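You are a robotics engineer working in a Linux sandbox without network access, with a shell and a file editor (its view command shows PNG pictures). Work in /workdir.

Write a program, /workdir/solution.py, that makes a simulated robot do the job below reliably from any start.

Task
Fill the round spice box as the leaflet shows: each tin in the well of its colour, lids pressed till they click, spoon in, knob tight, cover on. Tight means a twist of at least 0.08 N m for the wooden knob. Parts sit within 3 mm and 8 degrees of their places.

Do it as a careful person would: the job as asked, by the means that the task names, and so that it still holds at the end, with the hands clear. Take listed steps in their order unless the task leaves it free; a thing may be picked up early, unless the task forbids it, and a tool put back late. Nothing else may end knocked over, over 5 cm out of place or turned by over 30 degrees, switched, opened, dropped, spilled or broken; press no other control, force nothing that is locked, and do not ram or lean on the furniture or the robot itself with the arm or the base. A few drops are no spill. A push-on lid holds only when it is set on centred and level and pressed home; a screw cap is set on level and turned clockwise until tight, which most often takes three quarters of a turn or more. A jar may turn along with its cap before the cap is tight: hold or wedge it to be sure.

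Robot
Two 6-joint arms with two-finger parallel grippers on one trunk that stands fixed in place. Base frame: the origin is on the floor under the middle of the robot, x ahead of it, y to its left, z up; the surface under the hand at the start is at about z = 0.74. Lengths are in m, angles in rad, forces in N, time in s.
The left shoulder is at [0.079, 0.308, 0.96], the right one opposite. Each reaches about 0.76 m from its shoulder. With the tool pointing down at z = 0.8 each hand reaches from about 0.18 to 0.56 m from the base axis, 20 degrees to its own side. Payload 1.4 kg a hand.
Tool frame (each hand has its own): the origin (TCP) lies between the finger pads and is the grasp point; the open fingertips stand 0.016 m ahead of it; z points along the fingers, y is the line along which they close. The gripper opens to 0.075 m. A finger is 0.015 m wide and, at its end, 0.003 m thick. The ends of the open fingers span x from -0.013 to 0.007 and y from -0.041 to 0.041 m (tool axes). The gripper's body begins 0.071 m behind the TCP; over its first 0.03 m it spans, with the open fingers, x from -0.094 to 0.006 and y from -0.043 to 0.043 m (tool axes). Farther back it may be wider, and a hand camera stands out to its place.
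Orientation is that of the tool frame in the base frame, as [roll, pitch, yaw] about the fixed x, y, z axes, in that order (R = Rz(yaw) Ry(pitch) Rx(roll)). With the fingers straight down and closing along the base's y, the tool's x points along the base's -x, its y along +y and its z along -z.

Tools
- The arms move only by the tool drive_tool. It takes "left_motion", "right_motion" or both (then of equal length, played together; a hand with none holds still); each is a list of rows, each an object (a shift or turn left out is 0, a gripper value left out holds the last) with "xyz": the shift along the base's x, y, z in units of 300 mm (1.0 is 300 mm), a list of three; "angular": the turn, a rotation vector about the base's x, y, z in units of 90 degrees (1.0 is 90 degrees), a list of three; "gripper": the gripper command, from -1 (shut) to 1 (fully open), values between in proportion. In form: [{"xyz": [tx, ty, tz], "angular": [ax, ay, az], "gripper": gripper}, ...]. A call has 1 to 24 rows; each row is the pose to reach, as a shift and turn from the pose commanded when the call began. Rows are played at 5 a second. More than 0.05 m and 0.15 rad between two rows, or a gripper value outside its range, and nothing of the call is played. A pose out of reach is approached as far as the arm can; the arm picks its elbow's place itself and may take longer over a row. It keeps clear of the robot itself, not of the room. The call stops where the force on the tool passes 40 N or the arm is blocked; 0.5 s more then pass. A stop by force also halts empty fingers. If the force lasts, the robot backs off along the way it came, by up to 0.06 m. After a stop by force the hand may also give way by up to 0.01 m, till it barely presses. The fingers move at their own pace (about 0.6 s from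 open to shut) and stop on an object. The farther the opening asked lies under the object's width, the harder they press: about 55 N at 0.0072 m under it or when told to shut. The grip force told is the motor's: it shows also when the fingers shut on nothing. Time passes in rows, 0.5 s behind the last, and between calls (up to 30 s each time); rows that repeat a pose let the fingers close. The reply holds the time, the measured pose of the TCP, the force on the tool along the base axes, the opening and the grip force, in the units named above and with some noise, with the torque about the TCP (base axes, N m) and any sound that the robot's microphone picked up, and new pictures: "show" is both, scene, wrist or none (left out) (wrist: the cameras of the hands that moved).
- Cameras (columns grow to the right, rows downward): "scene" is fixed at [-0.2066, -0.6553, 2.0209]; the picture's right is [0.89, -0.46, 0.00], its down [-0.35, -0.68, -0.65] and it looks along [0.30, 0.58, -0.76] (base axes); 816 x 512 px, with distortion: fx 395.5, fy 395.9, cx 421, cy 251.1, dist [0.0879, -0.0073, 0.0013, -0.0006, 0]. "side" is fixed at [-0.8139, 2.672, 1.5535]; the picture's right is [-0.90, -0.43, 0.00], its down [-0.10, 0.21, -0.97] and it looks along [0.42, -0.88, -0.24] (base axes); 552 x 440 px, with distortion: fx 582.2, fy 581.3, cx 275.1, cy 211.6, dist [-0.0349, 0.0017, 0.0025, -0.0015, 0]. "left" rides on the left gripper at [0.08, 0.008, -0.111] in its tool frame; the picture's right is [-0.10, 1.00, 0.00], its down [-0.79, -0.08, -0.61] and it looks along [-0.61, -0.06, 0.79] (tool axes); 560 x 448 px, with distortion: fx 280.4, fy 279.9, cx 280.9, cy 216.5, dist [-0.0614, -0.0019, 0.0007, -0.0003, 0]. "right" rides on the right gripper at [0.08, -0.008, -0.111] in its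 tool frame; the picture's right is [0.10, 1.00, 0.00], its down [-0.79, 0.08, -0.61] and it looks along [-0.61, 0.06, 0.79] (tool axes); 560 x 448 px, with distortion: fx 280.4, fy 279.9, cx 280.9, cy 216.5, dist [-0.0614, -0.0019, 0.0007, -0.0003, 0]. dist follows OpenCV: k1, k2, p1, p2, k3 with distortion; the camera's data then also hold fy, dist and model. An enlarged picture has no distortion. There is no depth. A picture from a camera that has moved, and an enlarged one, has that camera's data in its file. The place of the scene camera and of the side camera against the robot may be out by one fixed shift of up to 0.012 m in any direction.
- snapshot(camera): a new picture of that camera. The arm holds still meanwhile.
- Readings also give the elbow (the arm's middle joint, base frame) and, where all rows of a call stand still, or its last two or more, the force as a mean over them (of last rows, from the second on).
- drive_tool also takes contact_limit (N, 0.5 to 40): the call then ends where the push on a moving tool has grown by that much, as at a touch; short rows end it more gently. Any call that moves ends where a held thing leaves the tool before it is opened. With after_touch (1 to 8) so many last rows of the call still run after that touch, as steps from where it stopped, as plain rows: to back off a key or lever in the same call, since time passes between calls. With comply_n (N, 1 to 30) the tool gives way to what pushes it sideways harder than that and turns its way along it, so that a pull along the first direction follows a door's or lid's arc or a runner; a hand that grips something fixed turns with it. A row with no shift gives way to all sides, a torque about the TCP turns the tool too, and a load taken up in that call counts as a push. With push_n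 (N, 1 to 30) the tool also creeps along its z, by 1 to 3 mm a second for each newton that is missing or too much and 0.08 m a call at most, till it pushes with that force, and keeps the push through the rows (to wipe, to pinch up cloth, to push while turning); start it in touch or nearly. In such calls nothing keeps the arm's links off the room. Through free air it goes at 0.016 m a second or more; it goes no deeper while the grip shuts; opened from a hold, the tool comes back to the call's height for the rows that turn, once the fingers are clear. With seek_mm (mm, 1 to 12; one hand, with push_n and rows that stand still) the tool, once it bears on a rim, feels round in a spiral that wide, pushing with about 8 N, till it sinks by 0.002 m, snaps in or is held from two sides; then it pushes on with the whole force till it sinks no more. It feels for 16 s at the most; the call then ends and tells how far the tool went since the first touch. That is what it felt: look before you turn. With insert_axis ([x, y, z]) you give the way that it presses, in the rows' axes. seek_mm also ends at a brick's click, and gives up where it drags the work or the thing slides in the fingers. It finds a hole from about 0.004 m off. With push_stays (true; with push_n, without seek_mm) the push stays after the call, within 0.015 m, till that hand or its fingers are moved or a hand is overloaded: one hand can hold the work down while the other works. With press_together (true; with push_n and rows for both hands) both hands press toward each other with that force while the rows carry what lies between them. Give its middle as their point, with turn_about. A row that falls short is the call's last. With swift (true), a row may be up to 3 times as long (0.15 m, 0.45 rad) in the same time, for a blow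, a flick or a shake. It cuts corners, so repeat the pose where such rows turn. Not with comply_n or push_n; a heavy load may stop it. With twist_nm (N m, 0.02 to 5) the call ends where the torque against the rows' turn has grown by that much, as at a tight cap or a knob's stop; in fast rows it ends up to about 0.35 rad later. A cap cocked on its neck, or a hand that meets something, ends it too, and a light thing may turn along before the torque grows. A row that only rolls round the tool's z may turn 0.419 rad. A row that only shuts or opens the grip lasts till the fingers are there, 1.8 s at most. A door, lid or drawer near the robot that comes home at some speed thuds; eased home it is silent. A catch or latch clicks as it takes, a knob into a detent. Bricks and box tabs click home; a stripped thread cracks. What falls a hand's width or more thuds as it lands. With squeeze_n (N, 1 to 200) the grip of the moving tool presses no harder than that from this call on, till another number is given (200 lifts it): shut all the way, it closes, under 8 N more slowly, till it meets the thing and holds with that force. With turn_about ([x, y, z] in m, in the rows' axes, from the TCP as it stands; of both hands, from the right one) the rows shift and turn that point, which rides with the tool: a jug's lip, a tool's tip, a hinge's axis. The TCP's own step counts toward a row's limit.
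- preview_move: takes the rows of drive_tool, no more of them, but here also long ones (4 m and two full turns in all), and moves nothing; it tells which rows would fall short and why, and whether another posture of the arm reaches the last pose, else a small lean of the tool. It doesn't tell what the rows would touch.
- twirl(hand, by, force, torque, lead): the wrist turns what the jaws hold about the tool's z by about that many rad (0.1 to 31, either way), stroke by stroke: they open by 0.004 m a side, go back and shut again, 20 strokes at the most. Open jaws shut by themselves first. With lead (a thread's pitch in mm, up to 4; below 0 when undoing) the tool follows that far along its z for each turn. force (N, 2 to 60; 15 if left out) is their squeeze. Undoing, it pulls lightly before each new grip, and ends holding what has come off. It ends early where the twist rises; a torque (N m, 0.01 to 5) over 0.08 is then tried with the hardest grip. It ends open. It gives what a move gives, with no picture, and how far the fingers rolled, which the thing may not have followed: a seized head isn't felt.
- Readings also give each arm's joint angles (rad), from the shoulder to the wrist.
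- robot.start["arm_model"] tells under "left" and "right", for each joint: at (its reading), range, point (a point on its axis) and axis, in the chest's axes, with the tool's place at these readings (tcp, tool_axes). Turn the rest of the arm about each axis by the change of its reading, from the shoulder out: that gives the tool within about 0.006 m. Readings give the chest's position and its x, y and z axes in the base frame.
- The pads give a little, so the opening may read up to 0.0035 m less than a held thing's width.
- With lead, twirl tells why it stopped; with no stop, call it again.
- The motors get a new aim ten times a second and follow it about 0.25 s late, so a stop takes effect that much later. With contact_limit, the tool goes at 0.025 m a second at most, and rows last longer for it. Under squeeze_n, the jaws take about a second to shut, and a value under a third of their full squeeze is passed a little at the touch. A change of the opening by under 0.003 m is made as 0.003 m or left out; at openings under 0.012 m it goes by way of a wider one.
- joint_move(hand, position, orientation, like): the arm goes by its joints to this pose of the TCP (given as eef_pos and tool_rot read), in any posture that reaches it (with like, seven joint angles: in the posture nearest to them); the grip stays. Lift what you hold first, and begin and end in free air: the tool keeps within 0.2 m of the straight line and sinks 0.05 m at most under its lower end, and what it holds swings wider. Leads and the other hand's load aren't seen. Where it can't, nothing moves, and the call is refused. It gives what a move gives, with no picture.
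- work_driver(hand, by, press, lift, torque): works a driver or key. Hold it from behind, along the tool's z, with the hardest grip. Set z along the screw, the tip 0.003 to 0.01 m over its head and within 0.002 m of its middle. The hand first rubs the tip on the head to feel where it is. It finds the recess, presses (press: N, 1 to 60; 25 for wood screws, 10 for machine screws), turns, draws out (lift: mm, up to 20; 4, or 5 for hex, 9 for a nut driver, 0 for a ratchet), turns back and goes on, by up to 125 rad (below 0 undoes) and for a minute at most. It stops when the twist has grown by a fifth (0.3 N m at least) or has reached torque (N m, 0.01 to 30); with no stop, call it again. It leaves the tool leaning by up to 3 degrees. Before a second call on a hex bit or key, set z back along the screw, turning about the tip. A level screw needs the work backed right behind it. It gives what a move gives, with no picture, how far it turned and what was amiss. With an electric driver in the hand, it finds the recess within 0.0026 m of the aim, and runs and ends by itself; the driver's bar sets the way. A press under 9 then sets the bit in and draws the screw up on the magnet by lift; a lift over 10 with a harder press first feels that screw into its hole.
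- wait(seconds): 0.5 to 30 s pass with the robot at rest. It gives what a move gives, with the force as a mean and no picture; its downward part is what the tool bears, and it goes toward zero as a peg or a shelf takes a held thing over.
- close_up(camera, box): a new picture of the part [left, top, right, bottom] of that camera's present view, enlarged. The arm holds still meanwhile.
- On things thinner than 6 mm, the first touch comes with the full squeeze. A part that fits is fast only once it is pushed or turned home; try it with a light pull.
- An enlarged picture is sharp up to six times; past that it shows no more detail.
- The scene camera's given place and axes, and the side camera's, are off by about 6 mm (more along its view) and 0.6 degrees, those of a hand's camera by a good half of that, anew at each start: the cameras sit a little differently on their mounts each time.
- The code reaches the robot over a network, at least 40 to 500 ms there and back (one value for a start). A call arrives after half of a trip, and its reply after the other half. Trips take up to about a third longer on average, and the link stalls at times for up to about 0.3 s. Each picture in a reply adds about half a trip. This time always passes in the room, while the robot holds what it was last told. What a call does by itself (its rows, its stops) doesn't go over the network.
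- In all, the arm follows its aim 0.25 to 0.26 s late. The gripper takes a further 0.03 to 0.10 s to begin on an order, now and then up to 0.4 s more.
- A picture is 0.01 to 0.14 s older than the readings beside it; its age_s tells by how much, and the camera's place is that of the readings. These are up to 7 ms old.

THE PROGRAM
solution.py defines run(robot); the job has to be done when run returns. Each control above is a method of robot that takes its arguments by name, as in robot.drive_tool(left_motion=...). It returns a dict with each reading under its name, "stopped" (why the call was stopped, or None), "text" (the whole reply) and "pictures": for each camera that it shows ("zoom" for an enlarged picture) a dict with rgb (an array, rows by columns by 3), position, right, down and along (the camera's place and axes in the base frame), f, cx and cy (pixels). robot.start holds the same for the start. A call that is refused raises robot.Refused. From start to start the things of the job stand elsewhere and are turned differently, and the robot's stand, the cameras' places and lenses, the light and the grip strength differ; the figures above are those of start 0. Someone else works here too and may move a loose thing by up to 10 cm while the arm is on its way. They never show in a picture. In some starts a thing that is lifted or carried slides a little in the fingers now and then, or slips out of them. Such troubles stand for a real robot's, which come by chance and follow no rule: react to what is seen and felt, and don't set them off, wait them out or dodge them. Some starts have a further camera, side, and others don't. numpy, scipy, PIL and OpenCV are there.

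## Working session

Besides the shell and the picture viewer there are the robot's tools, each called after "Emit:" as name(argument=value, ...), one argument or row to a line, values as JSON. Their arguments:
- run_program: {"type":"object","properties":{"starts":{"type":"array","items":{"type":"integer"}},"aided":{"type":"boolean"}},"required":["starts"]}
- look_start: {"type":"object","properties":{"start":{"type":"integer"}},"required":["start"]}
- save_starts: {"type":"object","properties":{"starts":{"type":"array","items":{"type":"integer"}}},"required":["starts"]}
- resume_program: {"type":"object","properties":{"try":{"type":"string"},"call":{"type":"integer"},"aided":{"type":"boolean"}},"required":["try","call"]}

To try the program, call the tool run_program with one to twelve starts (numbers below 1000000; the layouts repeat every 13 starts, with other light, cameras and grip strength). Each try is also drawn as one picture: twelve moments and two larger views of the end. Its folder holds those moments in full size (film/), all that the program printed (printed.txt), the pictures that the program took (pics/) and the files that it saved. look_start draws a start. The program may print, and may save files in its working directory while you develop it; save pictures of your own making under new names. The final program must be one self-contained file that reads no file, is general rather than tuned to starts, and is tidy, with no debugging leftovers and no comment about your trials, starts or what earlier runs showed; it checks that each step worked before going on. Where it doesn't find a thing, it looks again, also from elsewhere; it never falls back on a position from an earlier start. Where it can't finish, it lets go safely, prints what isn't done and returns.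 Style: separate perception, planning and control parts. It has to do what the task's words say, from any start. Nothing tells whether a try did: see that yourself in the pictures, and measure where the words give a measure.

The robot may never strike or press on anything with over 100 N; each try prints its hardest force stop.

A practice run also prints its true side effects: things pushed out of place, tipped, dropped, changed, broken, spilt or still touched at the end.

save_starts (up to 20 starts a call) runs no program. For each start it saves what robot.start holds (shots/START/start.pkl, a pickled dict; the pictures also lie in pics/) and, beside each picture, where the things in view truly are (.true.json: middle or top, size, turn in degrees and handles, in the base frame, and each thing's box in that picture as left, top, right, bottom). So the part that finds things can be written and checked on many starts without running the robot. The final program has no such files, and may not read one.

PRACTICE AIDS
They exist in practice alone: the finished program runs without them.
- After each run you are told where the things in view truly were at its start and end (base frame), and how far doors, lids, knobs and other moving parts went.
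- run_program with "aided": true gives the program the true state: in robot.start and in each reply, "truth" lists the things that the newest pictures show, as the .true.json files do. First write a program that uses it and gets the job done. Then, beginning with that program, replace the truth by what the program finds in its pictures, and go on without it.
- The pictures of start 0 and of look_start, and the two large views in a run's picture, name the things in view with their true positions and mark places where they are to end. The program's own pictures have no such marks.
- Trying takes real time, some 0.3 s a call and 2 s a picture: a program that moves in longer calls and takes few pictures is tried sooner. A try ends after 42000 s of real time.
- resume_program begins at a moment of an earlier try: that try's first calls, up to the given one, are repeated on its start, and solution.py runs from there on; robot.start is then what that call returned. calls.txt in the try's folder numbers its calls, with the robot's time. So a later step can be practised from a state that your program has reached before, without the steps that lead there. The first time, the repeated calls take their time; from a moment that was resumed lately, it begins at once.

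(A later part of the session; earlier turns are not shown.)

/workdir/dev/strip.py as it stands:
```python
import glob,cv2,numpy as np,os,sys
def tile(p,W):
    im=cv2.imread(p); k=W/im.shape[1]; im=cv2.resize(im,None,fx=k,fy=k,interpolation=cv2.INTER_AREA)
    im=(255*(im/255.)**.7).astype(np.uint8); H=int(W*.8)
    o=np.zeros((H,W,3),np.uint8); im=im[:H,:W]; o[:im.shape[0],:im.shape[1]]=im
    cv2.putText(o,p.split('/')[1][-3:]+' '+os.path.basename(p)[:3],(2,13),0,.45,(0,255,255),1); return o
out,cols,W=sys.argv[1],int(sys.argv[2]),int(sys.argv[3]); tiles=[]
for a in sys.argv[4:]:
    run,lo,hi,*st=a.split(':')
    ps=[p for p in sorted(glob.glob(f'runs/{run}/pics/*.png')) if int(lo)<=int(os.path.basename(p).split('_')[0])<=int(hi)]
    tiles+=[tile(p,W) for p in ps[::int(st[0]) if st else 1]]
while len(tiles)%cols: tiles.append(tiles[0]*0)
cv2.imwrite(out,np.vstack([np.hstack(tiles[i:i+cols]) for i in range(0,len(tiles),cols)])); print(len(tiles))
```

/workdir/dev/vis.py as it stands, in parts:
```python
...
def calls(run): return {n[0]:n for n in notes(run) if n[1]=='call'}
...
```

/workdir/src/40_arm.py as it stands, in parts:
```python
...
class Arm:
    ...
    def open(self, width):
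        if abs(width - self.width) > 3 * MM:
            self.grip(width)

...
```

Emit:
run_program(
  starts=[234,235,236,237,238,239,240,241],
)

```text
start 234: the program ran to its end; ended at 1110 s after 558 calls; force stops 0; side effects: none; picture: runs/050_start234/film.png
truly, at the start (base frame, m): round spice box middle [0.454, -0.008, 0.755], turned -90.0 degrees; turmeric tin middle [0.458, 0.417, 0.765], turned -90.0 degrees; chili tin middle [0.293, 0.616, 0.761], turned -34.0 degrees; salt tin middle [0.438, 0.545, 0.761], turned 90.0 degrees; mint tin middle [0.264, -0.065, 0.761], turned -48.0 degrees; cumin tin middle [0.636, 0.578, 0.761], turned 43.0 degrees; mustard tin middle [0.458, 0.335, 0.765], turned -90.0 degrees; coriander tin middle [0.63, 0.299, 0.761], turned 61.0 degrees; spice spoon middle [0.439, -0.38, 0.777], turned -90.0 degrees; glazed box cover middle [0.479, -0.245, 0.779], turned -90.0 degrees; clear lid middle [0.557, 0.422, 0.755], turned -6.0 degrees; clear lid middle [0.381, 0.143, 0.751], turned 83.0 degrees; clear lid middle [0.381, 0.252, 0.755], turned 54.0 degrees; clear lid middle [0.539, 0.273, 0.755], turned 6.0 degrees; clear lid middle [0.286, 0.241, 0.755], turned -2.0 degrees; clear lid middle [0.37, -0.533, 0.751], turned 69.0 degrees
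truly, at the end (base frame, m): round spice box middle [0.456, -0.008, 0.755], turned -91.0 degrees; turmeric tin middle [0.456, -0.009, 0.767], turned -153.0 degrees; chili tin middle [0.455, -0.066, 0.767], turned 167.0 degrees; salt tin middle [0.506, -0.039, 0.767], turned 15.0 degrees; mint tin middle [0.507, 0.02, 0.767], turned -78.0 degrees; cumin tin middle [0.457, 0.049, 0.767], turned -49.0 degrees; mustard tin middle [0.406, 0.021, 0.767], turned -93.0 degrees; coriander tin middle [0.405, -0.036, 0.767], turned 27.0 degrees; spice spoon middle [0.38, -0.007, 0.775], turned -92.0 degrees; glazed box cover middle [0.455, -0.009, 0.793], turned 180.0 degrees; clear lid middle [0.406, 0.021, 0.794], turned -58.0 degrees; clear lid middle [0.456, -0.009, 0.794], turned 72.0 degrees; clear lid middle [0.507, 0.02, 0.794], turned 34.0 degrees; clear lid middle [0.506, -0.039, 0.794], turned -34.0 degrees; clear lid middle [0.457, 0.049, 0.794], turned 10.0 degrees; clear lid middle [0.405, -0.036, 0.794], turned 149.0 degrees
The spice box is filled and covered.

start 235: the program ran to its end; ended at 1205 s after 574 calls; force stops 0; side effects: none; picture: runs/050_start235/film.png
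truly, at the start (base frame, m): round spice box middle [0.391, -0.058, 0.755], turned -95.0 degrees; turmeric tin middle [0.408, 0.367, 0.765], turned -90.0 degrees; chili tin middle [0.564, 0.211, 0.761], turned 37.0 degrees; salt tin middle [0.31, 0.52, 0.761], turned -6.0 degrees; mint tin middle [0.565, 0.317, 0.761], turned 80.0 degrees; cumin tin middle [0.486, 0.285, 0.765], turned -90.0 degrees; mustard tin middle [0.408, 0.285, 0.765], turned -90.0 degrees; coriander tin middle [0.336, 0.19, 0.765], turned -101.0 degrees; spice spoon middle [0.389, -0.43, 0.777], turned -90.0 degrees; glazed box cover middle [0.429, -0.295, 0.779], turned -90.0 degrees; clear lid middle [0.327, 0.378, 0.755], turned -173.0 degrees; clear lid middle [0.181, 0.298, 0.753], turned 114.0 degrees; clear lid middle [0.238, 0.085, 0.751], turned 5.0 degrees; clear lid middle [0.558, 0.482, 0.751], turned 74.0 degrees; clear lid middle [0.24, 0.182, 0.755], turned 155.0 degrees; clear lid middle [0.26, -0.366, 0.759], turned 12.0 degrees
truly, at the end (base frame, m): round spice box middle [0.391, -0.058, 0.755], turned -95.0 degrees; turmeric tin middle [0.39, -0.058, 0.767], turned -146.0 degrees; chili tin middle [0.386, -0.116, 0.767], turned -47.0 degrees; salt tin middle [0.438, -0.091, 0.767], turned -100.0 degrees; mint tin middle [0.443, -0.034, 0.767], turned 53.0 degrees; cumin tin middle [0.395, 0.0, 0.767], turned -153.0 degrees; mustard tin middle [0.343, -0.025, 0.767], turned -93.0 degrees; coriander tin middle [0.338, -0.082, 0.767], turned 127.0 degrees; spice spoon middle [0.316, -0.051, 0.775], turned -96.0 degrees; glazed box cover middle [0.39, -0.058, 0.793], turned -166.0 degrees; clear lid middle [0.386, -0.116, 0.794], turned 113.0 degrees; clear lid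 middle [0.395, 0.0, 0.794], turned 158.0 degrees; clear lid middle [0.39, -0.058, 0.794], turned 39.0 degrees; clear lid middle [0.338, -0.082, 0.794], turned -3.0 degrees; clear lid middle [0.443, -0.034, 0.794], turned 109.0 degrees; clear lid middle [0.438, -0.091, 0.794], turned 59.0 degrees
Trouble: the left arm stopped: stopped in row 8 (left hand): the held thing left the tool; the commanded pose is now the measured one.
The spice box is filled and covered.

start 236: the program ran to its end; ended at 1288 s after 619 calls; force stops 0; side effects: none; picture: runs/050_start236/film.png
truly, at the start (base frame, m): round spice box middle [0.531, -0.094, 0.755], turned -113.0 degrees; turmeric tin middle [0.558, 0.317, 0.765], turned -90.0 degrees; chili tin middle [0.473, 0.249, 0.765], turned 98.0 degrees; salt tin middle [0.601, 0.397, 0.761], turned -24.0 degrees; mint tin middle [0.558, 0.153, 0.765], turned -90.0 degrees; cumin tin middle [0.434, 0.463, 0.761], turned 145.0 degrees; mustard tin middle [0.558, 0.235, 0.765], turned -90.0 degrees; coriander tin middle [0.638, 0.177, 0.765], turned 22.0 degrees; spice spoon middle [0.539, -0.48, 0.777], turned -90.0 degrees; glazed box cover middle [0.579, -0.345, 0.779], turned -90.0 degrees; clear lid middle [0.387, 0.335, 0.755], turned -67.0 degrees; clear lid middle [0.352, -0.124, 0.751], turned -84.0 degrees; clear lid middle [0.351, -0.015, 0.751], turned 26.0 degrees; clear lid middle [0.331, 0.199, 0.753], turned -167.0 degrees; clear lid middle [0.482, 0.158, 0.755], turned 109.0 degrees; clear lid middle [0.364, -0.337, 0.759], turned 130.0 degrees
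truly, at the end (base frame, m): round spice box middle [0.531, -0.094, 0.755], turned -113.0 degrees; turmeric tin middle [0.531, -0.094, 0.767], turned -136.0 degrees; chili tin middle [0.509, -0.148, 0.767], turned 69.0 degrees; salt tin middle [0.567, -0.141, 0.767], turned -25.0 degrees; mint tin middle [0.589, -0.087, 0.767], turned -123.0 degrees; cumin tin middle [0.553, -0.04, 0.767], turned 63.0 degrees; mustard tin middle [0.497, -0.048, 0.767], turned -103.0 degrees; coriander tin middle [0.473, -0.101, 0.767], turned -20.0 degrees; spice spoon middle [0.462, -0.065, 0.775], turned -115.0 degrees; glazed box cover middle [0.531, -0.095, 0.793], turned -115.0 degrees; clear lid middle [0.497, -0.048, 0.794], turned -119.0 degrees; clear lid middle [0.531, -0.094, 0.794], turned -84.0 degrees; clear lid middle [0.589, -0.087, 0.794], turned 4.0 degrees; clear lid middle [0.509, -0.148, 0.794], turned 148.0 degrees; clear lid middle [0.567, -0.141, 0.794], turned 75.0 degrees; clear lid middle [0.553, -0.04, 0.794], turned 167.0 degrees
The spice box is filled and covered.

start 237: the program ran to its end; ended at 1117 s after 563 calls; force stops 0; side effects: none; picture: runs/050_start237/film.png
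truly, at the start (base frame, m): round spice box middle [0.448, -0.088, 0.755], turned -97.0 degrees; turmeric tin middle [0.458, 0.267, 0.765], turned -90.0 degrees; chili tin middle [0.649, 0.243, 0.761], turned 134.0 degrees; salt tin middle [0.522, 0.27, 0.765], turned -177.0 degrees; mint tin middle [0.382, 0.377, 0.761], turned 137.0 degrees; cumin tin middle [0.536, 0.185, 0.765], turned -90.0 degrees; mustard tin middle [0.458, 0.185, 0.765], turned -90.0 degrees; coriander tin middle [0.554, 0.109, 0.765], turned 9.0 degrees; spice spoon middle [0.443, -0.528, 0.777], turned -89.0 degrees; glazed box cover middle [0.481, -0.393, 0.779], turned -89.0 degrees; clear lid middle [0.382, 0.226, 0.755], turned -86.0 degrees; clear lid middle [0.229, 0.284, 0.751], turned -87.0 degrees; clear lid middle [0.511, 0.408, 0.751], turned -138.0 degrees; clear lid middle [0.258, -0.086, 0.751], turned -25.0 degrees; clear lid middle [0.257, 0.015, 0.751], turned -176.0 degrees; clear lid middle [0.259, -0.323, 0.759], turned -33.0 degrees
truly, at the end (base frame, m): round spice box middle [0.448, -0.088, 0.755], turned -97.0 degrees; turmeric tin middle [0.447, -0.089, 0.767], turned -139.0 degrees; chili tin middle [0.441, -0.145, 0.767], turned 97.0 degrees; salt tin middle [0.494, -0.123, 0.767], turned 125.0 degrees; mint tin middle [0.501, -0.066, 0.767], turned 110.0 degrees; cumin tin middle [0.454, -0.031, 0.767], turned -148.0 degrees; mustard tin middle [0.401, -0.054, 0.767], turned -79.0 degrees; coriander tin middle [0.394, -0.112, 0.767], turned -10.0 degrees; spice spoon middle [0.373, -0.078, 0.775], turned -97.0 degrees; glazed box cover middle [0.448, -0.088, 0.793], turned -171.0 degrees; clear lid middle [0.454, -0.031, 0.794], turned -115.0 degrees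; clear lid middle [0.441, -0.145, 0.794], turned -151.0 degrees; clear lid middle [0.394, -0.112, 0.794], turned 164.0 degrees; clear lid middle [0.447, -0.089, 0.794], turned -62.0 degrees; clear lid middle [0.501, -0.066, 0.794], turned 143.0 degrees; clear lid middle [0.494, -0.123, 0.794], turned -46.0 degrees
The spice box is filled and covered.

start 238: the program ran to its end; ended at 985 s after 521 calls; force stops 0; side effects: none; picture: runs/050_start238/film.png
truly, at the start (base frame, m): round spice box middle [0.435, 0.022, 0.755], turned -87.0 degrees; turmeric tin middle [0.455, 0.409, 0.765], turned -87.0 degrees; chili tin middle [0.447, 0.248, 0.765], turned 167.0 degrees; salt tin middle [0.373, 0.335, 0.765], turned -103.0 degrees; mint tin middle [0.551, 0.265, 0.765], turned -96.0 degrees; cumin tin middle [0.537, 0.331, 0.765], turned -87.0 degrees; mustard tin middle [0.459, 0.327, 0.765], turned -87.0 degrees; coriander tin middle [0.407, 0.56, 0.761], turned 117.0 degrees; spice spoon middle [0.432, -0.364, 0.777], turned -91.0 degrees; glazed box cover middle [0.474, -0.229, 0.779], turned -91.0 degrees; clear lid middle [0.63, 0.46, 0.751], turned 1.0 degrees; clear lid middle [0.271, -0.015, 0.751], turned 24.0 degrees; clear lid middle [0.543, 0.4, 0.755], turned -73.0 degrees; clear lid middle [0.232, 0.323, 0.753], turned 29.0 degrees; clear lid middle [0.281, 0.094, 0.751], turned 75.0 degrees; clear lid middle [0.265, -0.16, 0.759], turned 179.0 degrees
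truly, at the end (base frame, m): round spice box middle [0.435, 0.022, 0.755], turned -87.0 degrees; turmeric tin middle [0.436, 0.023, 0.767], turned -138.0 degrees; chili tin middle [0.439, -0.035, 0.767], turned 67.0 degrees; salt tin middle [0.487, -0.004, 0.767], turned -155.0 degrees; mint tin middle [0.484, 0.054, 0.767], turned -86.0 degrees; cumin tin middle [0.432, 0.08, 0.767], turned -147.0 degrees; mustard tin middle [0.384, 0.049, 0.767], turned -86.0 degrees; coriander tin middle [0.387, -0.009, 0.767], turned -63.0 degrees; spice spoon middle [0.36, 0.017, 0.775], turned -87.0 degrees; glazed box cover middle [0.435, 0.023, 0.793], turned 177.0 degrees; clear lid middle [0.384, 0.049, 0.794], turned -48.0 degrees; clear lid middle [0.436, 0.023, 0.794], turned 3.0 degrees; clear lid middle [0.439, -0.035, 0.794], turned -125.0 degrees; clear lid middle [0.432, 0.08, 0.794], turned -71.0 degrees; clear lid middle [0.484, 0.054, 0.794], turned 96.0 degrees; clear lid middle [0.487, -0.004, 0.794], turned 139.0 degrees
The spice box is filled and covered.

start 239: the program ran to its end; ended at 980 s after 514 calls; force stops 0; side effects: none; picture: runs/050_start239/film.png
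truly, at the start (base frame, m): round spice box middle [0.465, 0.037, 0.755], turned -113.0 degrees; turmeric tin middle [0.455, 0.4, 0.765], turned -88.0 degrees; chili tin middle [0.377, 0.396, 0.765], turned -88.0 degrees; salt tin middle [0.498, 0.509, 0.761], turned 126.0 degrees; mint tin middle [0.386, 0.225, 0.765], turned -2.0 degrees; cumin tin middle [0.537, 0.321, 0.765], turned -88.0 degrees; mustard tin middle [0.459, 0.318, 0.765], turned -88.0 degrees; coriander tin middle [0.235, 0.182, 0.761], turned -67.0 degrees; spice spoon middle [0.429, -0.36, 0.777], turned -86.0 degrees; glazed box cover middle [0.46, -0.223, 0.779], turned -86.0 degrees; clear lid middle [0.588, 0.474, 0.753], turned 11.0 degrees; clear lid middle [0.412, 0.565, 0.751], turned -142.0 degrees; clear lid middle [0.3, 0.529, 0.751], turned 143.0 degrees; clear lid middle [0.303, 0.311, 0.755], turned -88.0 degrees; clear lid middle [0.473, 0.237, 0.755], turned -34.0 degrees; clear lid middle [0.261, 0.053, 0.751], turned -148.0 degrees
truly, at the end (base frame, m): round spice box middle [0.465, 0.037, 0.755], turned -113.0 degrees; turmeric tin middle [0.464, 0.037, 0.767], turned -135.0 degrees; chili tin middle [0.442, -0.017, 0.767], turned -72.0 degrees; salt tin middle [0.5, -0.008, 0.767], turned 22.0 degrees; mint tin middle [0.522, 0.045, 0.767], turned -23.0 degrees; cumin tin middle [0.487, 0.09, 0.767], turned -170.0 degrees; mustard tin middle [0.429, 0.083, 0.767], turned -109.0 degrees; coriander tin middle [0.407, 0.03, 0.767], turned -77.0 degrees; spice spoon middle [0.396, 0.066, 0.775], turned -114.0 degrees; glazed box cover middle [0.465, 0.038, 0.793], turned -168.0 degrees; clear lid middle [0.487, 0.09, 0.794], turned -33.0 degrees; clear lid middle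 [0.429, 0.083, 0.794], turned 144.0 degrees; clear lid middle [0.442, -0.017, 0.794], turned 51.0 degrees; clear lid middle [0.5, -0.008, 0.794], turned -167.0 degrees; clear lid middle [0.522, 0.045, 0.794], turned -56.0 degrees; clear lid middle [0.464, 0.037, 0.794], turned -109.0 degrees
The spice box is filled and covered.

start 240: the program ran to its end; ended at 1312 s after 557 calls; force stops 0; side effects: none; picture: runs/050_start240/film.png
truly, at the start (base frame, m): round spice box middle [0.449, -0.032, 0.755], turned -87.0 degrees; turmeric tin middle [0.458, 0.317, 0.765], turned -90.0 degrees; chili tin middle [0.224, 0.165, 0.761], turned -82.0 degrees; salt tin middle [0.555, 0.271, 0.765], turned -140.0 degrees; mint tin middle [0.252, -0.099, 0.761], turned -31.0 degrees; cumin tin middle [0.558, 0.475, 0.761], turned -137.0 degrees; mustard tin middle [0.458, 0.235, 0.765], turned -90.0 degrees; coriander tin middle [0.536, 0.153, 0.765], turned -90.0 degrees; spice spoon middle [0.424, -0.494, 0.777], turned -87.0 degrees; glazed box cover middle [0.456, -0.357, 0.779], turned -87.0 degrees; clear lid middle [0.38, 0.235, 0.755], turned -90.0 degrees; clear lid middle [0.345, 0.156, 0.755], turned -169.0 degrees; clear lid middle [0.411, 0.388, 0.753], turned 110.0 degrees; clear lid middle [0.302, 0.235, 0.755], turned -90.0 degrees; clear lid middle [0.294, 0.048, 0.751], turned 45.0 degrees; clear lid middle [0.289, -0.412, 0.759], turned 0.0 degrees
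truly, at the end (base frame, m): round spice box middle [0.449, -0.032, 0.755], turned -87.0 degrees; turmeric tin middle [0.449, -0.032, 0.767], turned -131.0 degrees; chili tin middle [0.452, -0.09, 0.767], turned -72.0 degrees; salt tin middle [0.5, -0.059, 0.767], turned 169.0 degrees; mint tin middle [0.498, 0.0, 0.767], turned -48.0 degrees; cumin tin middle [0.446, 0.027, 0.767], turned 141.0 degrees; mustard tin middle [0.397, -0.005, 0.767], turned -87.0 degrees; coriander tin middle [0.4, -0.062, 0.767], turned 40.0 degrees; spice spoon middle [0.374, -0.035, 0.775], turned -89.0 degrees; glazed box cover middle [0.448, -0.032, 0.793], turned -158.0 degrees; clear lid middle [0.446, 0.027, 0.794], turned -120.0 degrees; clear lid middle [0.5, -0.059, 0.794], turned 160.0 degrees; clear lid middle [0.4, -0.062, 0.794], turned 41.0 degrees; clear lid middle [0.452, -0.09, 0.794], turned -117.0 degrees; clear lid middle [0.449, -0.032, 0.794], turned 22.0 degrees; clear lid middle [0.397, -0.005, 0.794], turned 73.0 degrees
Trouble: the right arm stopped: out of reach.
The spice box is filled and covered.

start 241: the program ran to its end; ended at 1200 s after 564 calls; force stops 0; side effects: none; picture: runs/050_start241/film.png
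truly, at the start (base frame, m): round spice box middle [0.519, 0.055, 0.755], turned -81.0 degrees; turmeric tin middle [0.508, 0.417, 0.765], turned -90.0 degrees; chili tin middle [0.486, 0.51, 0.761], turned 102.0 degrees; salt tin middle [0.435, 0.429, 0.765], turned -132.0 degrees; mint tin middle [0.337, 0.118, 0.761], turned -152.0 degrees; cumin tin middle [0.594, 0.319, 0.765], turned -161.0 degrees; mustard tin middle [0.508, 0.335, 0.765], turned -90.0 degrees; coriander tin middle [0.731, 0.327, 0.761], turned 152.0 degrees; spice spoon middle [0.479, -0.368, 0.777], turned -89.0 degrees; glazed box cover middle [0.517, -0.232, 0.779], turned -89.0 degrees; clear lid middle [0.371, 0.529, 0.751], turned -24.0 degrees; clear lid middle [0.43, 0.253, 0.755], turned -90.0 degrees; clear lid middle [0.352, 0.417, 0.755], turned -90.0 degrees; clear lid middle [0.506, 0.232, 0.755], turned -81.0 degrees; clear lid middle [0.358, 0.289, 0.755], turned -176.0 degrees; clear lid middle [0.288, -0.023, 0.751], turned -37.0 degrees
truly, at the end (base frame, m): round spice box middle [0.518, 0.055, 0.755], turned -81.0 degrees; turmeric tin middle [0.518, 0.055, 0.767], turned -133.0 degrees; chili tin middle [0.527, -0.003, 0.767], turned -6.0 degrees; salt tin middle [0.572, 0.034, 0.767], turned 168.0 degrees; mint tin middle [0.563, 0.09, 0.767], turned -122.0 degrees; cumin tin middle [0.509, 0.112, 0.767], turned 149.0 degrees; mustard tin middle [0.464, 0.075, 0.767], turned -83.0 degrees; coriander tin middle [0.473, 0.018, 0.767], turned 10.0 degrees; spice spoon middle [0.445, 0.043, 0.775], turned -82.0 degrees; glazed box cover middle [0.519, 0.055, 0.793], turned 180.0 degrees; clear lid middle [0.464, 0.075, 0.794], turned -97.0 degrees; clear lid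 middle [0.563, 0.09, 0.794], turned -99.0 degrees; clear lid middle [0.527, -0.003, 0.794], turned -142.0 degrees; clear lid middle [0.518, 0.055, 0.794], turned -104.0 degrees; clear lid middle [0.509, 0.112, 0.794], turned 164.0 degrees; clear lid middle [0.572, 0.034, 0.794], turned -6.0 degrees
Trouble: the left arm stopped: stopped in row 8 (left hand): the held thing left the tool; the commanded pose is now the measured one.
The spice box is filled and covered.
```

```bash
cd /workdir && grep -n "out of reach" -B34 -A12 src/40_arm.py | sed -n 1,110p; grep -l "arm stopped: out of reach" runs/*/printed.txt; python - <<'E'
for r in ('048_start227','050_start240'):
    L=open(f'/workdir/runs/{r}/calls.txt').read().split('\n')
    print(r,[l.split()[0] for l in L if 'joint_move' in l or 'wait' in l])
E
```

```text
95-        if share > 0.9:
96-            return self.look()
97-        size = max(share, 1 / 6) * whole.size
98-        corner = np.clip((pixels.min(0) + pixels.max(0) - size) / 2, 0, whole.size - size)
99-        reply = self.robot.close_up(camera=self.hand, box=[int(v) for v in (*corner, *(corner + size))])
100-        return self.view_of(reply["pictures"]["zoom"])
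101-
102-    # ---- calls
103-
104-    def absorb(self, reply):
105-        self.readings, self.motors = reply, inverse(self.hand, read_pose(reply, self.hand))
106-        self.heard += str(reply.get("heard", ""))
107-
108-    def take_over(self):
109-        """Makes the present pose the commanded one, when the command is no longer known."""
110-        self.aim, self.ways = self.motors.copy(), np.zeros(6)
111-        pose = forward(self.hand, self.aim)
112-        self.absorb(self.robot.joint_move(
113-            hand=self.hand, position=pose.p.tolist(),
114-            orientation=Rotation.from_matrix(pose.R).as_euler("xyz").tolist(),
115-            like=list(self.readings[f"{self.hand}_joint angles"])))
116-
117-    def send(self, aims, **options):
118-        """Plays joint aims, one a row, as far as the joints' ranges allow."""
119-        aims = np.clip(aims, JOINT_LOW + DEG, JOINT_HIGH - DEG)
120-        for first in range(0, len(aims), 24):
121-            origin = forward(self.hand, self.aim)
122-            poses = [forward(self.hand, aim) for aim in aims[first:first + 24]]
123-            rows = [{"xyz": ((pose.p - origin.p) / 0.3).tolist(),
124-                     "angular": (turn_of(pose.R @ origin.R.T) / (np.pi / 2)).tolist()}
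125-                    for pose in poses]
126-            reply = self.robot.drive_tool(**{f"{self.hand}_motion": rows}, **options)
127-            self.aim = aims[first:first + 24][-1].copy()
128-            self.absorb(reply)
129:            if reply["stopped"] or "out of reach" in reply["text"]:
130-                note("stopped", self.hand, reply["stopped"], reply["text"])  #D
131-                self.aim = None
132:                raise Trouble(f"the {self.hand} arm stopped: {reply['stopped'] or 'out of reach'}")
133-
134-    def paced(self, aims, speed):
135-        """Rows that go through joint aims, gently from and to rest, at no more than the speed."""
136-        poses = [forward(self.hand, aim) for aim in aims]
137-        rows = np.cumsum([0] + [max(np.linalg.norm(b.p - a.p) / min(speed / 5, 0.045),
138-                                    np.linalg.norm(turn_of(b.R @ a.R.T)) / min(speed, 0.135), 1e-6)
139-                                for a, b in zip(poses, poses[1:])])
140-        pace = np.ones(math.ceil(rows[-1]) + (2 if rows[-1] > 1.5 else 0))
141-        pace[[0, -1]] = 0.4
142-        marks = np.cumsum(pace) / pace.sum() * rows[-1]
143-        return list(np.array([np.interp(marks, rows, joint) for joint in np.transpose(aims)]).T)
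144-
runs/028_start110/printed.txt
runs/031_start4/printed.txt
runs/032_start148/printed.txt
runs/032_start149/printed.txt
runs/034_start171/printed.txt
runs/038_start188/printed.txt
runs/039_start19/printed.txt
runs/039_start5/printed.txt
runs/040_start6/printed.txt
runs/048_start227/printed.txt
runs/050_start240/printed.txt
048_start227 ['1', '3', '19', '54', '67', '80', '104', '124', '179', '186', '189', '209', '253', '325', '335', '341', '362', '384', '436', '590']
050_start240 ['1', '3', '19', '55', '68', '82', '102', '126', '169', '176', '179', '197', '240', '303', '352', '380', '401', '556']
```

```bash
cd /workdir && python dev/log.py 038_start188 0 9999 trouble,plan,stopped | cut -c1-420 | head -16; python dev/strip.py v/b.png 10 180 050_start240:105:235
```

```text
79 plan turmeric [483.8 312.5 749.2] left 15 None
101 plan mint [ 257.7 -105.   737.4] right 22 None
119 plan salt [578.6 261.3 749.2] left 28 None
141 plan cumin [591.1 468.9 746.7] left 22 None
161 plan chili [242.8 167.1 744.1] right 15 None
168 stopped right None
168 trouble the right arm stopped: out of reach
170 plan chili [237.  168.  747.4] right 8 None
191 plan mustard [480.4 229.3 748.4] left 15 None
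215 plan coriander [556.  144.  746.6] left 0 None
236 plan lid [309.   46.3 742.6] right 15 None
260 plan lid [ 348.3 -198.5  737.2] right 22 None
280 plan lid [363.7 153.1 748. ] right 22 None
297 plan lid [401.4 230.7 749.5] left 15 None
323 plan lid [323.3 233.4 749.6] left 28 None
346 plan lid [ 286.2 -419.9  747. ] right 8 None
30
```

View /workdir/v/b.png

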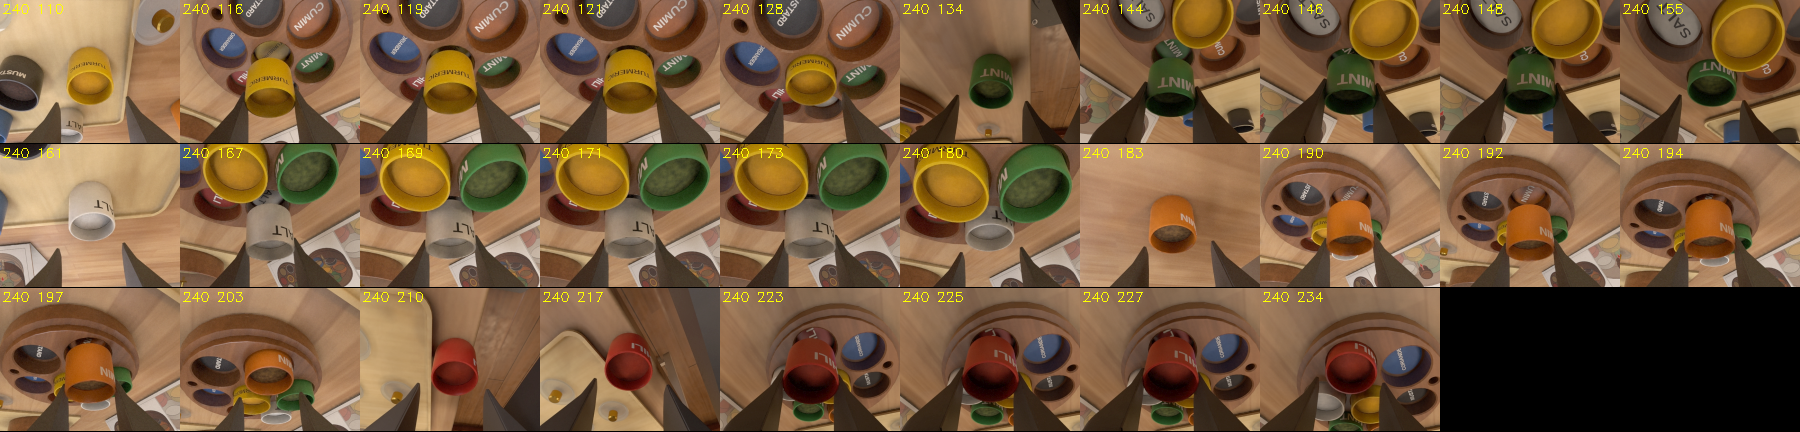

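Emit:
run_program(
  starts=[242,243,244,245,246,247,248,249],
)

```text
start 242: the program ran to its end; ended at 1266 s after 589 calls; force stops 0; side effects: none; picture: runs/051_start242/film.png
truly, at the start (base frame, m): round spice box middle [0.499, 0.009, 0.755], turned -88.0 degrees; turmeric tin middle [0.508, 0.417, 0.765], turned -90.0 degrees; chili tin middle [0.43, 0.417, 0.765], turned -90.0 degrees; salt tin middle [0.625, 0.527, 0.761], turned -13.0 degrees; mint tin middle [0.342, -0.044, 0.761], turned 168.0 degrees; cumin tin middle [0.585, 0.393, 0.765], turned -15.0 degrees; mustard tin middle [0.508, 0.335, 0.765], turned -90.0 degrees; coriander tin middle [0.548, 0.533, 0.761], turned -172.0 degrees; spice spoon middle [0.491, -0.374, 0.777], turned -91.0 degrees; glazed box cover middle [0.532, -0.239, 0.779], turned -91.0 degrees; clear lid middle [0.78, 0.317, 0.751], turned 0.0 degrees; clear lid middle [0.698, 0.299, 0.751], turned 47.0 degrees; clear lid middle [0.359, 0.488, 0.753], turned 155.0 degrees; clear lid middle [0.319, 0.078, 0.751], turned -36.0 degrees; clear lid middle [0.415, 0.26, 0.755], turned -62.0 degrees; clear lid middle [0.489, -0.504, 0.751], turned -117.0 degrees
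truly, at the end (base frame, m): round spice box middle [0.5, 0.01, 0.755], turned -88.0 degrees; turmeric tin middle [0.499, 0.01, 0.767], turned -151.0 degrees; chili tin middle [0.501, -0.048, 0.767], turned 152.0 degrees; salt tin middle [0.55, -0.018, 0.767], turned -83.0 degrees; mint tin middle [0.548, 0.04, 0.767], turned -149.0 degrees; cumin tin middle [0.498, 0.067, 0.767], turned -86.0 degrees; mustard tin middle [0.448, 0.037, 0.767], turned -101.0 degrees; coriander tin middle [0.45, -0.02, 0.767], turned 129.0 degrees; spice spoon middle [0.425, 0.008, 0.775], turned -89.0 degrees; glazed box cover middle [0.5, 0.009, 0.793], turned -98.0 degrees; clear lid middle [0.501, -0.048, 0.794], turned -40.0 degrees; clear lid middle [0.498, 0.067, 0.794], turned 16.0 degrees; clear lid middle [0.448, 0.037, 0.794], turned 86.0 degrees; clear lid middle [0.499, 0.01, 0.794], turned -25.0 degrees; clear lid middle [0.548, 0.04, 0.794], turned -79.0 degrees; clear lid middle [0.45, -0.02, 0.794], turned -66.0 degrees
Trouble: the knob is not where it was.
The spice box is filled and covered.

start 243: the program ran to its end; ended at 1040 s after 547 calls; force stops 0; side effects: none; picture: runs/051_start243/film.png
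truly, at the start (base frame, m): round spice box middle [0.482, 0.093, 0.755], turned -93.0 degrees; turmeric tin middle [0.508, 0.467, 0.765], turned -90.0 degrees; chili tin middle [0.654, 0.575, 0.761], turned -132.0 degrees; salt tin middle [0.58, 0.414, 0.765], turned -113.0 degrees; mint tin middle [0.421, 0.471, 0.765], turned -8.0 degrees; cumin tin middle [0.736, 0.34, 0.761], turned -4.0 degrees; mustard tin middle [0.508, 0.385, 0.765], turned -90.0 degrees; coriander tin middle [0.6, 0.284, 0.765], turned 27.0 degrees; spice spoon middle [0.489, -0.33, 0.777], turned -90.0 degrees; glazed box cover middle [0.483, -0.156, 0.779], turned 170.0 degrees; clear lid middle [0.393, 0.315, 0.755], turned -18.0 degrees; clear lid middle [0.509, 0.295, 0.755], turned 116.0 degrees; clear lid middle [0.504, 0.58, 0.751], turned 12.0 degrees; clear lid middle [0.352, 0.385, 0.755], turned -90.0 degrees; clear lid middle [0.33, 0.224, 0.751], turned -76.0 degrees; clear lid middle [0.305, -0.233, 0.759], turned 24.0 degrees
truly, at the end (base frame, m): round spice box middle [0.482, 0.093, 0.755], turned -93.0 degrees; turmeric tin middle [0.482, 0.093, 0.767], turned -128.0 degrees; chili tin middle [0.479, 0.035, 0.767], turned 90.0 degrees; salt tin middle [0.53, 0.061, 0.767], turned -176.0 degrees; mint tin middle [0.533, 0.12, 0.767], turned -49.0 degrees; cumin tin middle [0.486, 0.151, 0.767], turned -34.0 degrees; mustard tin middle [0.433, 0.124, 0.767], turned -111.0 degrees; coriander tin middle [0.43, 0.066, 0.767], turned 56.0 degrees; glazed box cover middle [0.482, 0.094, 0.793], turned 63.0 degrees; clear lid middle [0.486, 0.151, 0.794], turned -38.0 degrees; clear lid middle [0.53, 0.061, 0.794], turned 95.0 degrees; clear lid middle [0.43, 0.066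, 0.794], turned -48.0 degrees; clear lid middle [0.479, 0.035, 0.794], turned -141.0 degrees; clear lid middle [0.533, 0.12, 0.794], turned -87.0 degrees; clear lid middle [0.433, 0.124, 0.794], turned 72.0 degrees; clear lid middle [0.482, 0.093, 0.794], turned 101.0 degrees
The spice box is filled and covered.

start 244: the program ran to its end; ended at 1053 s after 530 calls; force stops 0; side effects: none; picture: runs/051_start244/film.png
truly, at the start (base frame, m): round spice box middle [0.419, -0.042, 0.755], turned -84.0 degrees; turmeric tin middle [0.408, 0.317, 0.765], turned -90.0 degrees; chili tin middle [0.583, 0.482, 0.761], turned 131.0 degrees; salt tin middle [0.683, 0.271, 0.761], turned -70.0 degrees; mint tin middle [0.223, -0.125, 0.761], turned 143.0 degrees; cumin tin middle [0.325, 0.305, 0.765], turned 123.0 degrees; mustard tin middle [0.408, 0.235, 0.765], turned -90.0 degrees; coriander tin middle [0.479, 0.162, 0.765], turned -18.0 degrees; spice spoon middle [0.372, -0.497, 0.777], turned -92.0 degrees; glazed box cover middle [0.418, -0.364, 0.779], turned -92.0 degrees; clear lid middle [0.455, 0.459, 0.751], turned -72.0 degrees; clear lid middle [0.316, 0.47, 0.751], turned 28.0 degrees; clear lid middle [0.336, 0.165, 0.755], turned 120.0 degrees; clear lid middle [0.208, -0.002, 0.751], turned -77.0 degrees; clear lid middle [0.253, 0.188, 0.755], turned -76.0 degrees; clear lid middle [0.191, -0.218, 0.751], turned 74.0 degrees
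truly, at the end (base frame, m): round spice box middle [0.418, -0.042, 0.755], turned -83.0 degrees; turmeric tin middle [0.419, -0.042, 0.767], turned -133.0 degrees; chili tin middle [0.425, -0.101, 0.767], turned 7.0 degrees; salt tin middle [0.471, -0.066, 0.767], turned -116.0 degrees; mint tin middle [0.465, -0.007, 0.767], turned -121.0 degrees; cumin tin middle [0.412, 0.015, 0.767], turned 69.0 degrees; mustard tin middle [0.365, -0.02, 0.767], turned -77.0 degrees; coriander tin middle [0.371, -0.078, 0.767], turned -140.0 degrees; spice spoon middle [0.343, -0.051, 0.775], turned -84.0 degrees; glazed box cover middle [0.419, -0.042, 0.793], turned -144.0 degrees; clear lid middle [0.425, -0.101, 0.794], turned -146.0 degrees; clear lid middle [0.371, -0.078, 0.794], turned -55.0 degrees; clear lid middle [0.465, -0.007, 0.794], turned 119.0 degrees; clear lid middle [0.419, -0.042, 0.794], turned -150.0 degrees; clear lid middle [0.471, -0.066, 0.794], turned -118.0 degrees; clear lid middle [0.412, 0.015, 0.794], turned -151.0 degrees
The spice box is filled and covered.

start 245: the program ran to its end; ended at 1070 s after 565 calls; force stops 0; side effects: none; picture: runs/051_start245/film.png
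truly, at the start (base frame, m): round spice box middle [0.457, -0.053, 0.755], turned -81.0 degrees; turmeric tin middle [0.458, 0.367, 0.765], turned -90.0 degrees; chili tin middle [0.378, 0.461, 0.761], turned -118.0 degrees; salt tin middle [0.497, 0.445, 0.761], turned 9.0 degrees; mint tin middle [0.701, 0.247, 0.761], turned -121.0 degrees; cumin tin middle [0.536, 0.285, 0.765], turned -90.0 degrees; mustard tin middle [0.458, 0.285, 0.765], turned -90.0 degrees; coriander tin middle [0.378, 0.364, 0.765], turned -161.0 degrees; spice spoon middle [0.414, -0.43, 0.777], turned -94.0 degrees; glazed box cover middle [0.463, -0.298, 0.779], turned -94.0 degrees; clear lid middle [0.383, 0.26, 0.755], turned 3.0 degrees; clear lid middle [0.452, 0.183, 0.755], turned -22.0 degrees; clear lid middle [0.232, 0.386, 0.753], turned -132.0 degrees; clear lid middle [0.342, 0.183, 0.755], turned -99.0 degrees; clear lid middle [0.295, 0.075, 0.751], turned -41.0 degrees; clear lid middle [0.349, -0.436, 0.759], turned 172.0 degrees
truly, at the end (base frame, m): round spice box middle [0.458, -0.053, 0.755], turned -81.0 degrees; turmeric tin middle [0.458, -0.054, 0.767], turned -140.0 degrees; chili tin middle [0.467, -0.111, 0.767], turned 125.0 degrees; salt tin middle [0.512, -0.075, 0.767], turned -49.0 degrees; mint tin middle [0.503, -0.017, 0.767], turned -124.0 degrees; cumin tin middle [0.448, 0.004, 0.767], turned -136.0 degrees; mustard tin middle [0.404, -0.033, 0.767], turned -79.0 degrees; coriander tin middle [0.413, -0.091, 0.767], turned 110.0 degrees; spice spoon middle [0.383, -0.066, 0.775], turned -81.0 degrees; glazed box cover middle [0.457, -0.054, 0.793], turned -180.0 degrees; clear lid middle [0.448, 0.004, 0.794], turned -24.0 degrees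; clear lid middle [0.503, -0.017, 0.794], turned -50.0 degrees; clear lid middle [0.413, -0.091, 0.794], turned -105.0 degrees; clear lid middle [0.512, -0.075, 0.794], turned -131.0 degrees; clear lid middle [0.458, -0.054, 0.794], turned -74.0 degrees; clear lid middle [0.404, -0.033, 0.794], turned -124.0 degrees
Trouble: the lid is not where it was.
The spice box is filled and covered.

start 246: the program ran to its end; ended at 995 s after 508 calls; force stops 0; side effects: none; picture: runs/051_start246/film.png
truly, at the start (base frame, m): round spice box middle [0.415, -0.099, 0.755], turned -84.0 degrees; turmeric tin middle [0.408, 0.317, 0.765], turned -90.0 degrees; chili tin middle [0.33, 0.317, 0.765], turned -90.0 degrees; salt tin middle [0.486, 0.24, 0.765], turned -74.0 degrees; mint tin middle [0.62, 0.424, 0.761], turned -161.0 degrees; cumin tin middle [0.425, 0.438, 0.761], turned 14.0 degrees; mustard tin middle [0.408, 0.235, 0.765], turned -90.0 degrees; coriander tin middle [0.368, 0.158, 0.765], turned 61.0 degrees; spice spoon middle [0.388, -0.461, 0.777], turned -90.0 degrees; glazed box cover middle [0.427, -0.326, 0.779], turned -90.0 degrees; clear lid middle [0.324, 0.478, 0.751], turned -134.0 degrees; clear lid middle [0.309, 0.047, 0.751], turned 0.0 degrees; clear lid middle [0.239, 0.223, 0.755], turned 80.0 degrees; clear lid middle [0.221, 0.031, 0.751], turned -61.0 degrees; clear lid middle [0.323, 0.234, 0.755], turned -171.0 degrees; clear lid middle [0.331, -0.504, 0.756], turned 112.0 degrees
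truly, at the end (base frame, m): round spice box middle [0.417, -0.098, 0.755], turned -85.0 degrees; turmeric tin middle [0.417, -0.098, 0.767], turned -144.0 degrees; chili tin middle [0.422, -0.156, 0.767], turned -123.0 degrees; salt tin middle [0.469, -0.122, 0.767], turned -107.0 degrees; mint tin middle [0.464, -0.065, 0.767], turned -175.0 degrees; cumin tin middle [0.412, -0.04, 0.767], turned -62.0 degrees; mustard tin middle [0.364, -0.074, 0.767], turned -78.0 degrees; coriander tin middle [0.369, -0.131, 0.767], turned 39.0 degrees; spice spoon middle [0.341, -0.104, 0.775], turned -87.0 degrees; glazed box cover middle [0.416, -0.099, 0.793], turned 167.0 degrees; clear lid middle [0.369, -0.131, 0.794], turned 132.0 degrees; clear lid middle [0.417, -0.098, 0.794], turned -33.0 degrees; clear lid middle [0.412, -0.04, 0.794], turned 37.0 degrees; clear lid middle [0.464, -0.065, 0.794], turned -176.0 degrees; clear lid middle [0.469, -0.122, 0.794], turned 147.0 degrees; clear lid middle [0.422, -0.156, 0.794], turned 179.0 degrees
The spice box is filled and covered.

start 247: the program ran to its end; ended at 1110 s after 588 calls; force stops 0; side effects: none; picture: runs/051_start247/film.png
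truly, at the start (base frame, m): round spice box middle [0.454, -0.008, 0.755], turned -90.0 degrees; turmeric tin middle [0.458, 0.417, 0.765], turned -90.0 degrees; chili tin middle [0.293, 0.616, 0.761], turned -34.0 degrees; salt tin middle [0.438, 0.545, 0.761], turned 90.0 degrees; mint tin middle [0.264, -0.065, 0.761], turned -48.0 degrees; cumin tin middle [0.636, 0.578, 0.761], turned 43.0 degrees; mustard tin middle [0.458, 0.335, 0.765], turned -90.0 degrees; coriander tin middle [0.63, 0.299, 0.761], turned 61.0 degrees; spice spoon middle [0.439, -0.38, 0.777], turned -90.0 degrees; glazed box cover middle [0.479, -0.245, 0.779], turned -90.0 degrees; clear lid middle [0.557, 0.422, 0.755], turned -6.0 degrees; clear lid middle [0.381, 0.143, 0.751], turned 83.0 degrees; clear lid middle [0.381, 0.252, 0.755], turned 54.0 degrees; clear lid middle [0.539, 0.273, 0.755], turned 6.0 degrees; clear lid middle [0.286, 0.241, 0.755], turned -2.0 degrees; clear lid middle [0.37, -0.533, 0.751], turned 69.0 degrees
truly, at the end (base frame, m): round spice box middle [0.454, -0.008, 0.755], turned -90.0 degrees; turmeric tin middle [0.455, -0.009, 0.767], turned -152.0 degrees; chili tin middle [0.453, -0.067, 0.767], turned 170.0 degrees; salt tin middle [0.505, -0.038, 0.767], turned 7.0 degrees; mint tin middle [0.504, 0.02, 0.767], turned -79.0 degrees; cumin tin middle [0.454, 0.05, 0.767], turned -106.0 degrees; mustard tin middle [0.403, 0.021, 0.767], turned -90.0 degrees; coriander tin middle [0.403, -0.037, 0.767], turned 28.0 degrees; spice spoon middle [0.379, -0.008, 0.775], turned -92.0 degrees; glazed box cover middle [0.453, -0.008, 0.793], turned 178.0 degrees; clear lid middle [0.403, 0.021, 0.794], turned -56.0 degrees; clear lid middle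 [0.455, -0.009, 0.794], turned 75.0 degrees; clear lid middle [0.504, 0.02, 0.794], turned 34.0 degrees; clear lid middle [0.505, -0.038, 0.794], turned -33.0 degrees; clear lid middle [0.454, 0.05, 0.794], turned 10.0 degrees; clear lid middle [0.403, -0.037, 0.794], turned 149.0 degrees
Trouble: the left arm stopped: stopped in row 7 (left hand): the held thing left the tool; the commanded pose is now the measured one.
Trouble: the left arm stopped: stopped in row 11 (left hand): the held thing left the tool; the commanded pose is now the measured one.
Trouble: the lid is not where it was.
The spice box is filled and covered.

start 248: the program ran to its end; ended at 1127 s after 559 calls; force stops 0; side effects: none; picture: runs/051_start248/film.png
truly, at the start (base frame, m): round spice box middle [0.391, -0.058, 0.755], turned -95.0 degrees; turmeric tin middle [0.408, 0.367, 0.765], turned -90.0 degrees; chili tin middle [0.564, 0.211, 0.761], turned 37.0 degrees; salt tin middle [0.31, 0.52, 0.761], turned -6.0 degrees; mint tin middle [0.565, 0.317, 0.761], turned 80.0 degrees; cumin tin middle [0.486, 0.285, 0.765], turned -90.0 degrees; mustard tin middle [0.408, 0.285, 0.765], turned -90.0 degrees; coriander tin middle [0.336, 0.19, 0.765], turned -101.0 degrees; spice spoon middle [0.389, -0.43, 0.777], turned -90.0 degrees; glazed box cover middle [0.429, -0.295, 0.779], turned -90.0 degrees; clear lid middle [0.327, 0.378, 0.755], turned -173.0 degrees; clear lid middle [0.181, 0.298, 0.753], turned 114.0 degrees; clear lid middle [0.238, 0.085, 0.751], turned 5.0 degrees; clear lid middle [0.558, 0.482, 0.751], turned 74.0 degrees; clear lid middle [0.24, 0.182, 0.755], turned 155.0 degrees; clear lid middle [0.26, -0.366, 0.759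], turned 12.0 degrees
truly, at the end (base frame, m): round spice box middle [0.391, -0.058, 0.755], turned -95.0 degrees; turmeric tin middle [0.391, -0.058, 0.767], turned -147.0 degrees; chili tin middle [0.385, -0.116, 0.767], turned -58.0 degrees; salt tin middle [0.438, -0.091, 0.767], turned -104.0 degrees; mint tin middle [0.443, -0.034, 0.767], turned 62.0 degrees; cumin tin middle [0.396, 0.0, 0.767], turned -157.0 degrees; mustard tin middle [0.343, -0.025, 0.767], turned -98.0 degrees; coriander tin middle [0.338, -0.083, 0.767], turned 128.0 degrees; spice spoon middle [0.316, -0.052, 0.775], turned -96.0 degrees; glazed box cover middle [0.39, -0.058, 0.793], turned -160.0 degrees; clear lid middle [0.385, -0.116, 0.794], turned 111.0 degrees; clear lid middle [0.396, 0.0, 0.794], turned 157.0 degrees; clear lid middle [0.391, -0.058, 0.794], turned 38.0 degrees; clear lid middle [0.338, -0.083, 0.794], turned -2.0 degrees; clear lid middle [0.443, -0.034, 0.794], turned 107.0 degrees; clear lid middle [0.438, -0.091, 0.794], turned 59.0 degrees
The spice box is filled and covered.

start 249: the program ran to its end; ended at 1224 s after 630 calls; force stops 0; side effects: none; picture: runs/051_start249/film.png
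truly, at the start (base frame, m): round spice box middle [0.531, -0.094, 0.755], turned -113.0 degrees; turmeric tin middle [0.558, 0.317, 0.765], turned -90.0 degrees; chili tin middle [0.473, 0.249, 0.765], turned 98.0 degrees; salt tin middle [0.601, 0.397, 0.761], turned -24.0 degrees; mint tin middle [0.558, 0.153, 0.765], turned -90.0 degrees; cumin tin middle [0.434, 0.463, 0.761], turned 145.0 degrees; mustard tin middle [0.558, 0.235, 0.765], turned -90.0 degrees; coriander tin middle [0.638, 0.177, 0.765], turned 22.0 degrees; spice spoon middle [0.539, -0.48, 0.777], turned -90.0 degrees; glazed box cover middle [0.579, -0.345, 0.779], turned -90.0 degrees; clear lid middle [0.387, 0.335, 0.755], turned -67.0 degrees; clear lid middle [0.352, -0.124, 0.751], turned -84.0 degrees; clear lid middle [0.351, -0.015, 0.751], turned 26.0 degrees; clear lid middle [0.331, 0.199, 0.753], turned -167.0 degrees; clear lid middle [0.482, 0.158, 0.755], turned 109.0 degrees; clear lid middle [0.364, -0.337, 0.759], turned 130.0 degrees
truly, at the end (base frame, m): round spice box middle [0.53, -0.094, 0.755], turned -113.0 degrees; turmeric tin middle [0.531, -0.093, 0.767], turned -132.0 degrees; chili tin middle [0.507, -0.147, 0.767], turned 73.0 degrees; salt tin middle [0.565, -0.14, 0.767], turned -16.0 degrees; mint tin middle [0.588, -0.086, 0.767], turned -125.0 degrees; cumin tin middle [0.553, -0.041, 0.767], turned 64.0 degrees; mustard tin middle [0.494, -0.047, 0.767], turned -102.0 degrees; coriander tin middle [0.472, -0.1, 0.767], turned -9.0 degrees; spice spoon middle [0.46, -0.065, 0.775], turned -115.0 degrees; glazed box cover middle [0.53, -0.094, 0.793], turned -105.0 degrees; clear lid middle [0.494, -0.047, 0.794], turned -112.0 degrees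; clear lid middle [0.531, -0.093, 0.794], turned -86.0 degrees; clear lid middle [0.588, -0.086, 0.794], turned 14.0 degrees; clear lid middle [0.507, -0.147, 0.794], turned 150.0 degrees; clear lid middle [0.565, -0.14, 0.794], turned 77.0 degrees; clear lid middle [0.553, -0.041, 0.794], turned 167.0 degrees
Trouble: the left arm stopped: stopped in row 8 (left hand): the held thing left the tool; the commanded pose is now the measured one.
The spice box is filled and covered.
```

```bash
cd /workdir && python - <<'E'
import glob,cv2,numpy as np,json,os
def tile(p,t,W=400):
    im=cv2.imread(p); im=im[:int(im.shape[0]*.62),int(im.shape[1]*.12):int(im.shape[1]*.9)]; k=W/im.shape[1]; im=cv2.resize(im,None,fx=k,fy=k)
    im=(255*(im/255.)**.7).astype(np.uint8)
    o=np.zeros((256,W,3),np.uint8); im=im[:256,:W]; o[:im.shape[0],:im.shape[1]]=im
    cv2.putText(o,t,(4,20),0,.7,(0,255,255),2); return o
tiles=[]
for s in range(234,250):
    ps=sorted(glob.glob(f'runs/05[01]_start{s}/pics/*.png')); tiles.append(tile(ps[-1],str(s)))
cv2.imwrite('v/a.png',np.vstack([np.hstack(tiles[i:i+4]) for i in range(0,16,4)]))
for s in (235,241,247,249):
    ps=sorted(glob.glob(f'runs/05[01]_start{s}/pics/*.png'))
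    print(s,[os.path.basename(p)[:3] for p in ps if 'left' in p])
E
python dev/strip.py v/b.png 8 220 051_start243:425:485
```

```text
235 ['000', '006', '072', '081', '086', '112', '116', '119', '221']
241 ['000', '006', '070', '082', '089', '091', '237']
247 ['000', '006', '064', '079', '085', '089', '212', '231']
249 ['000', '006', '074', '085', '088', '251']
16
```

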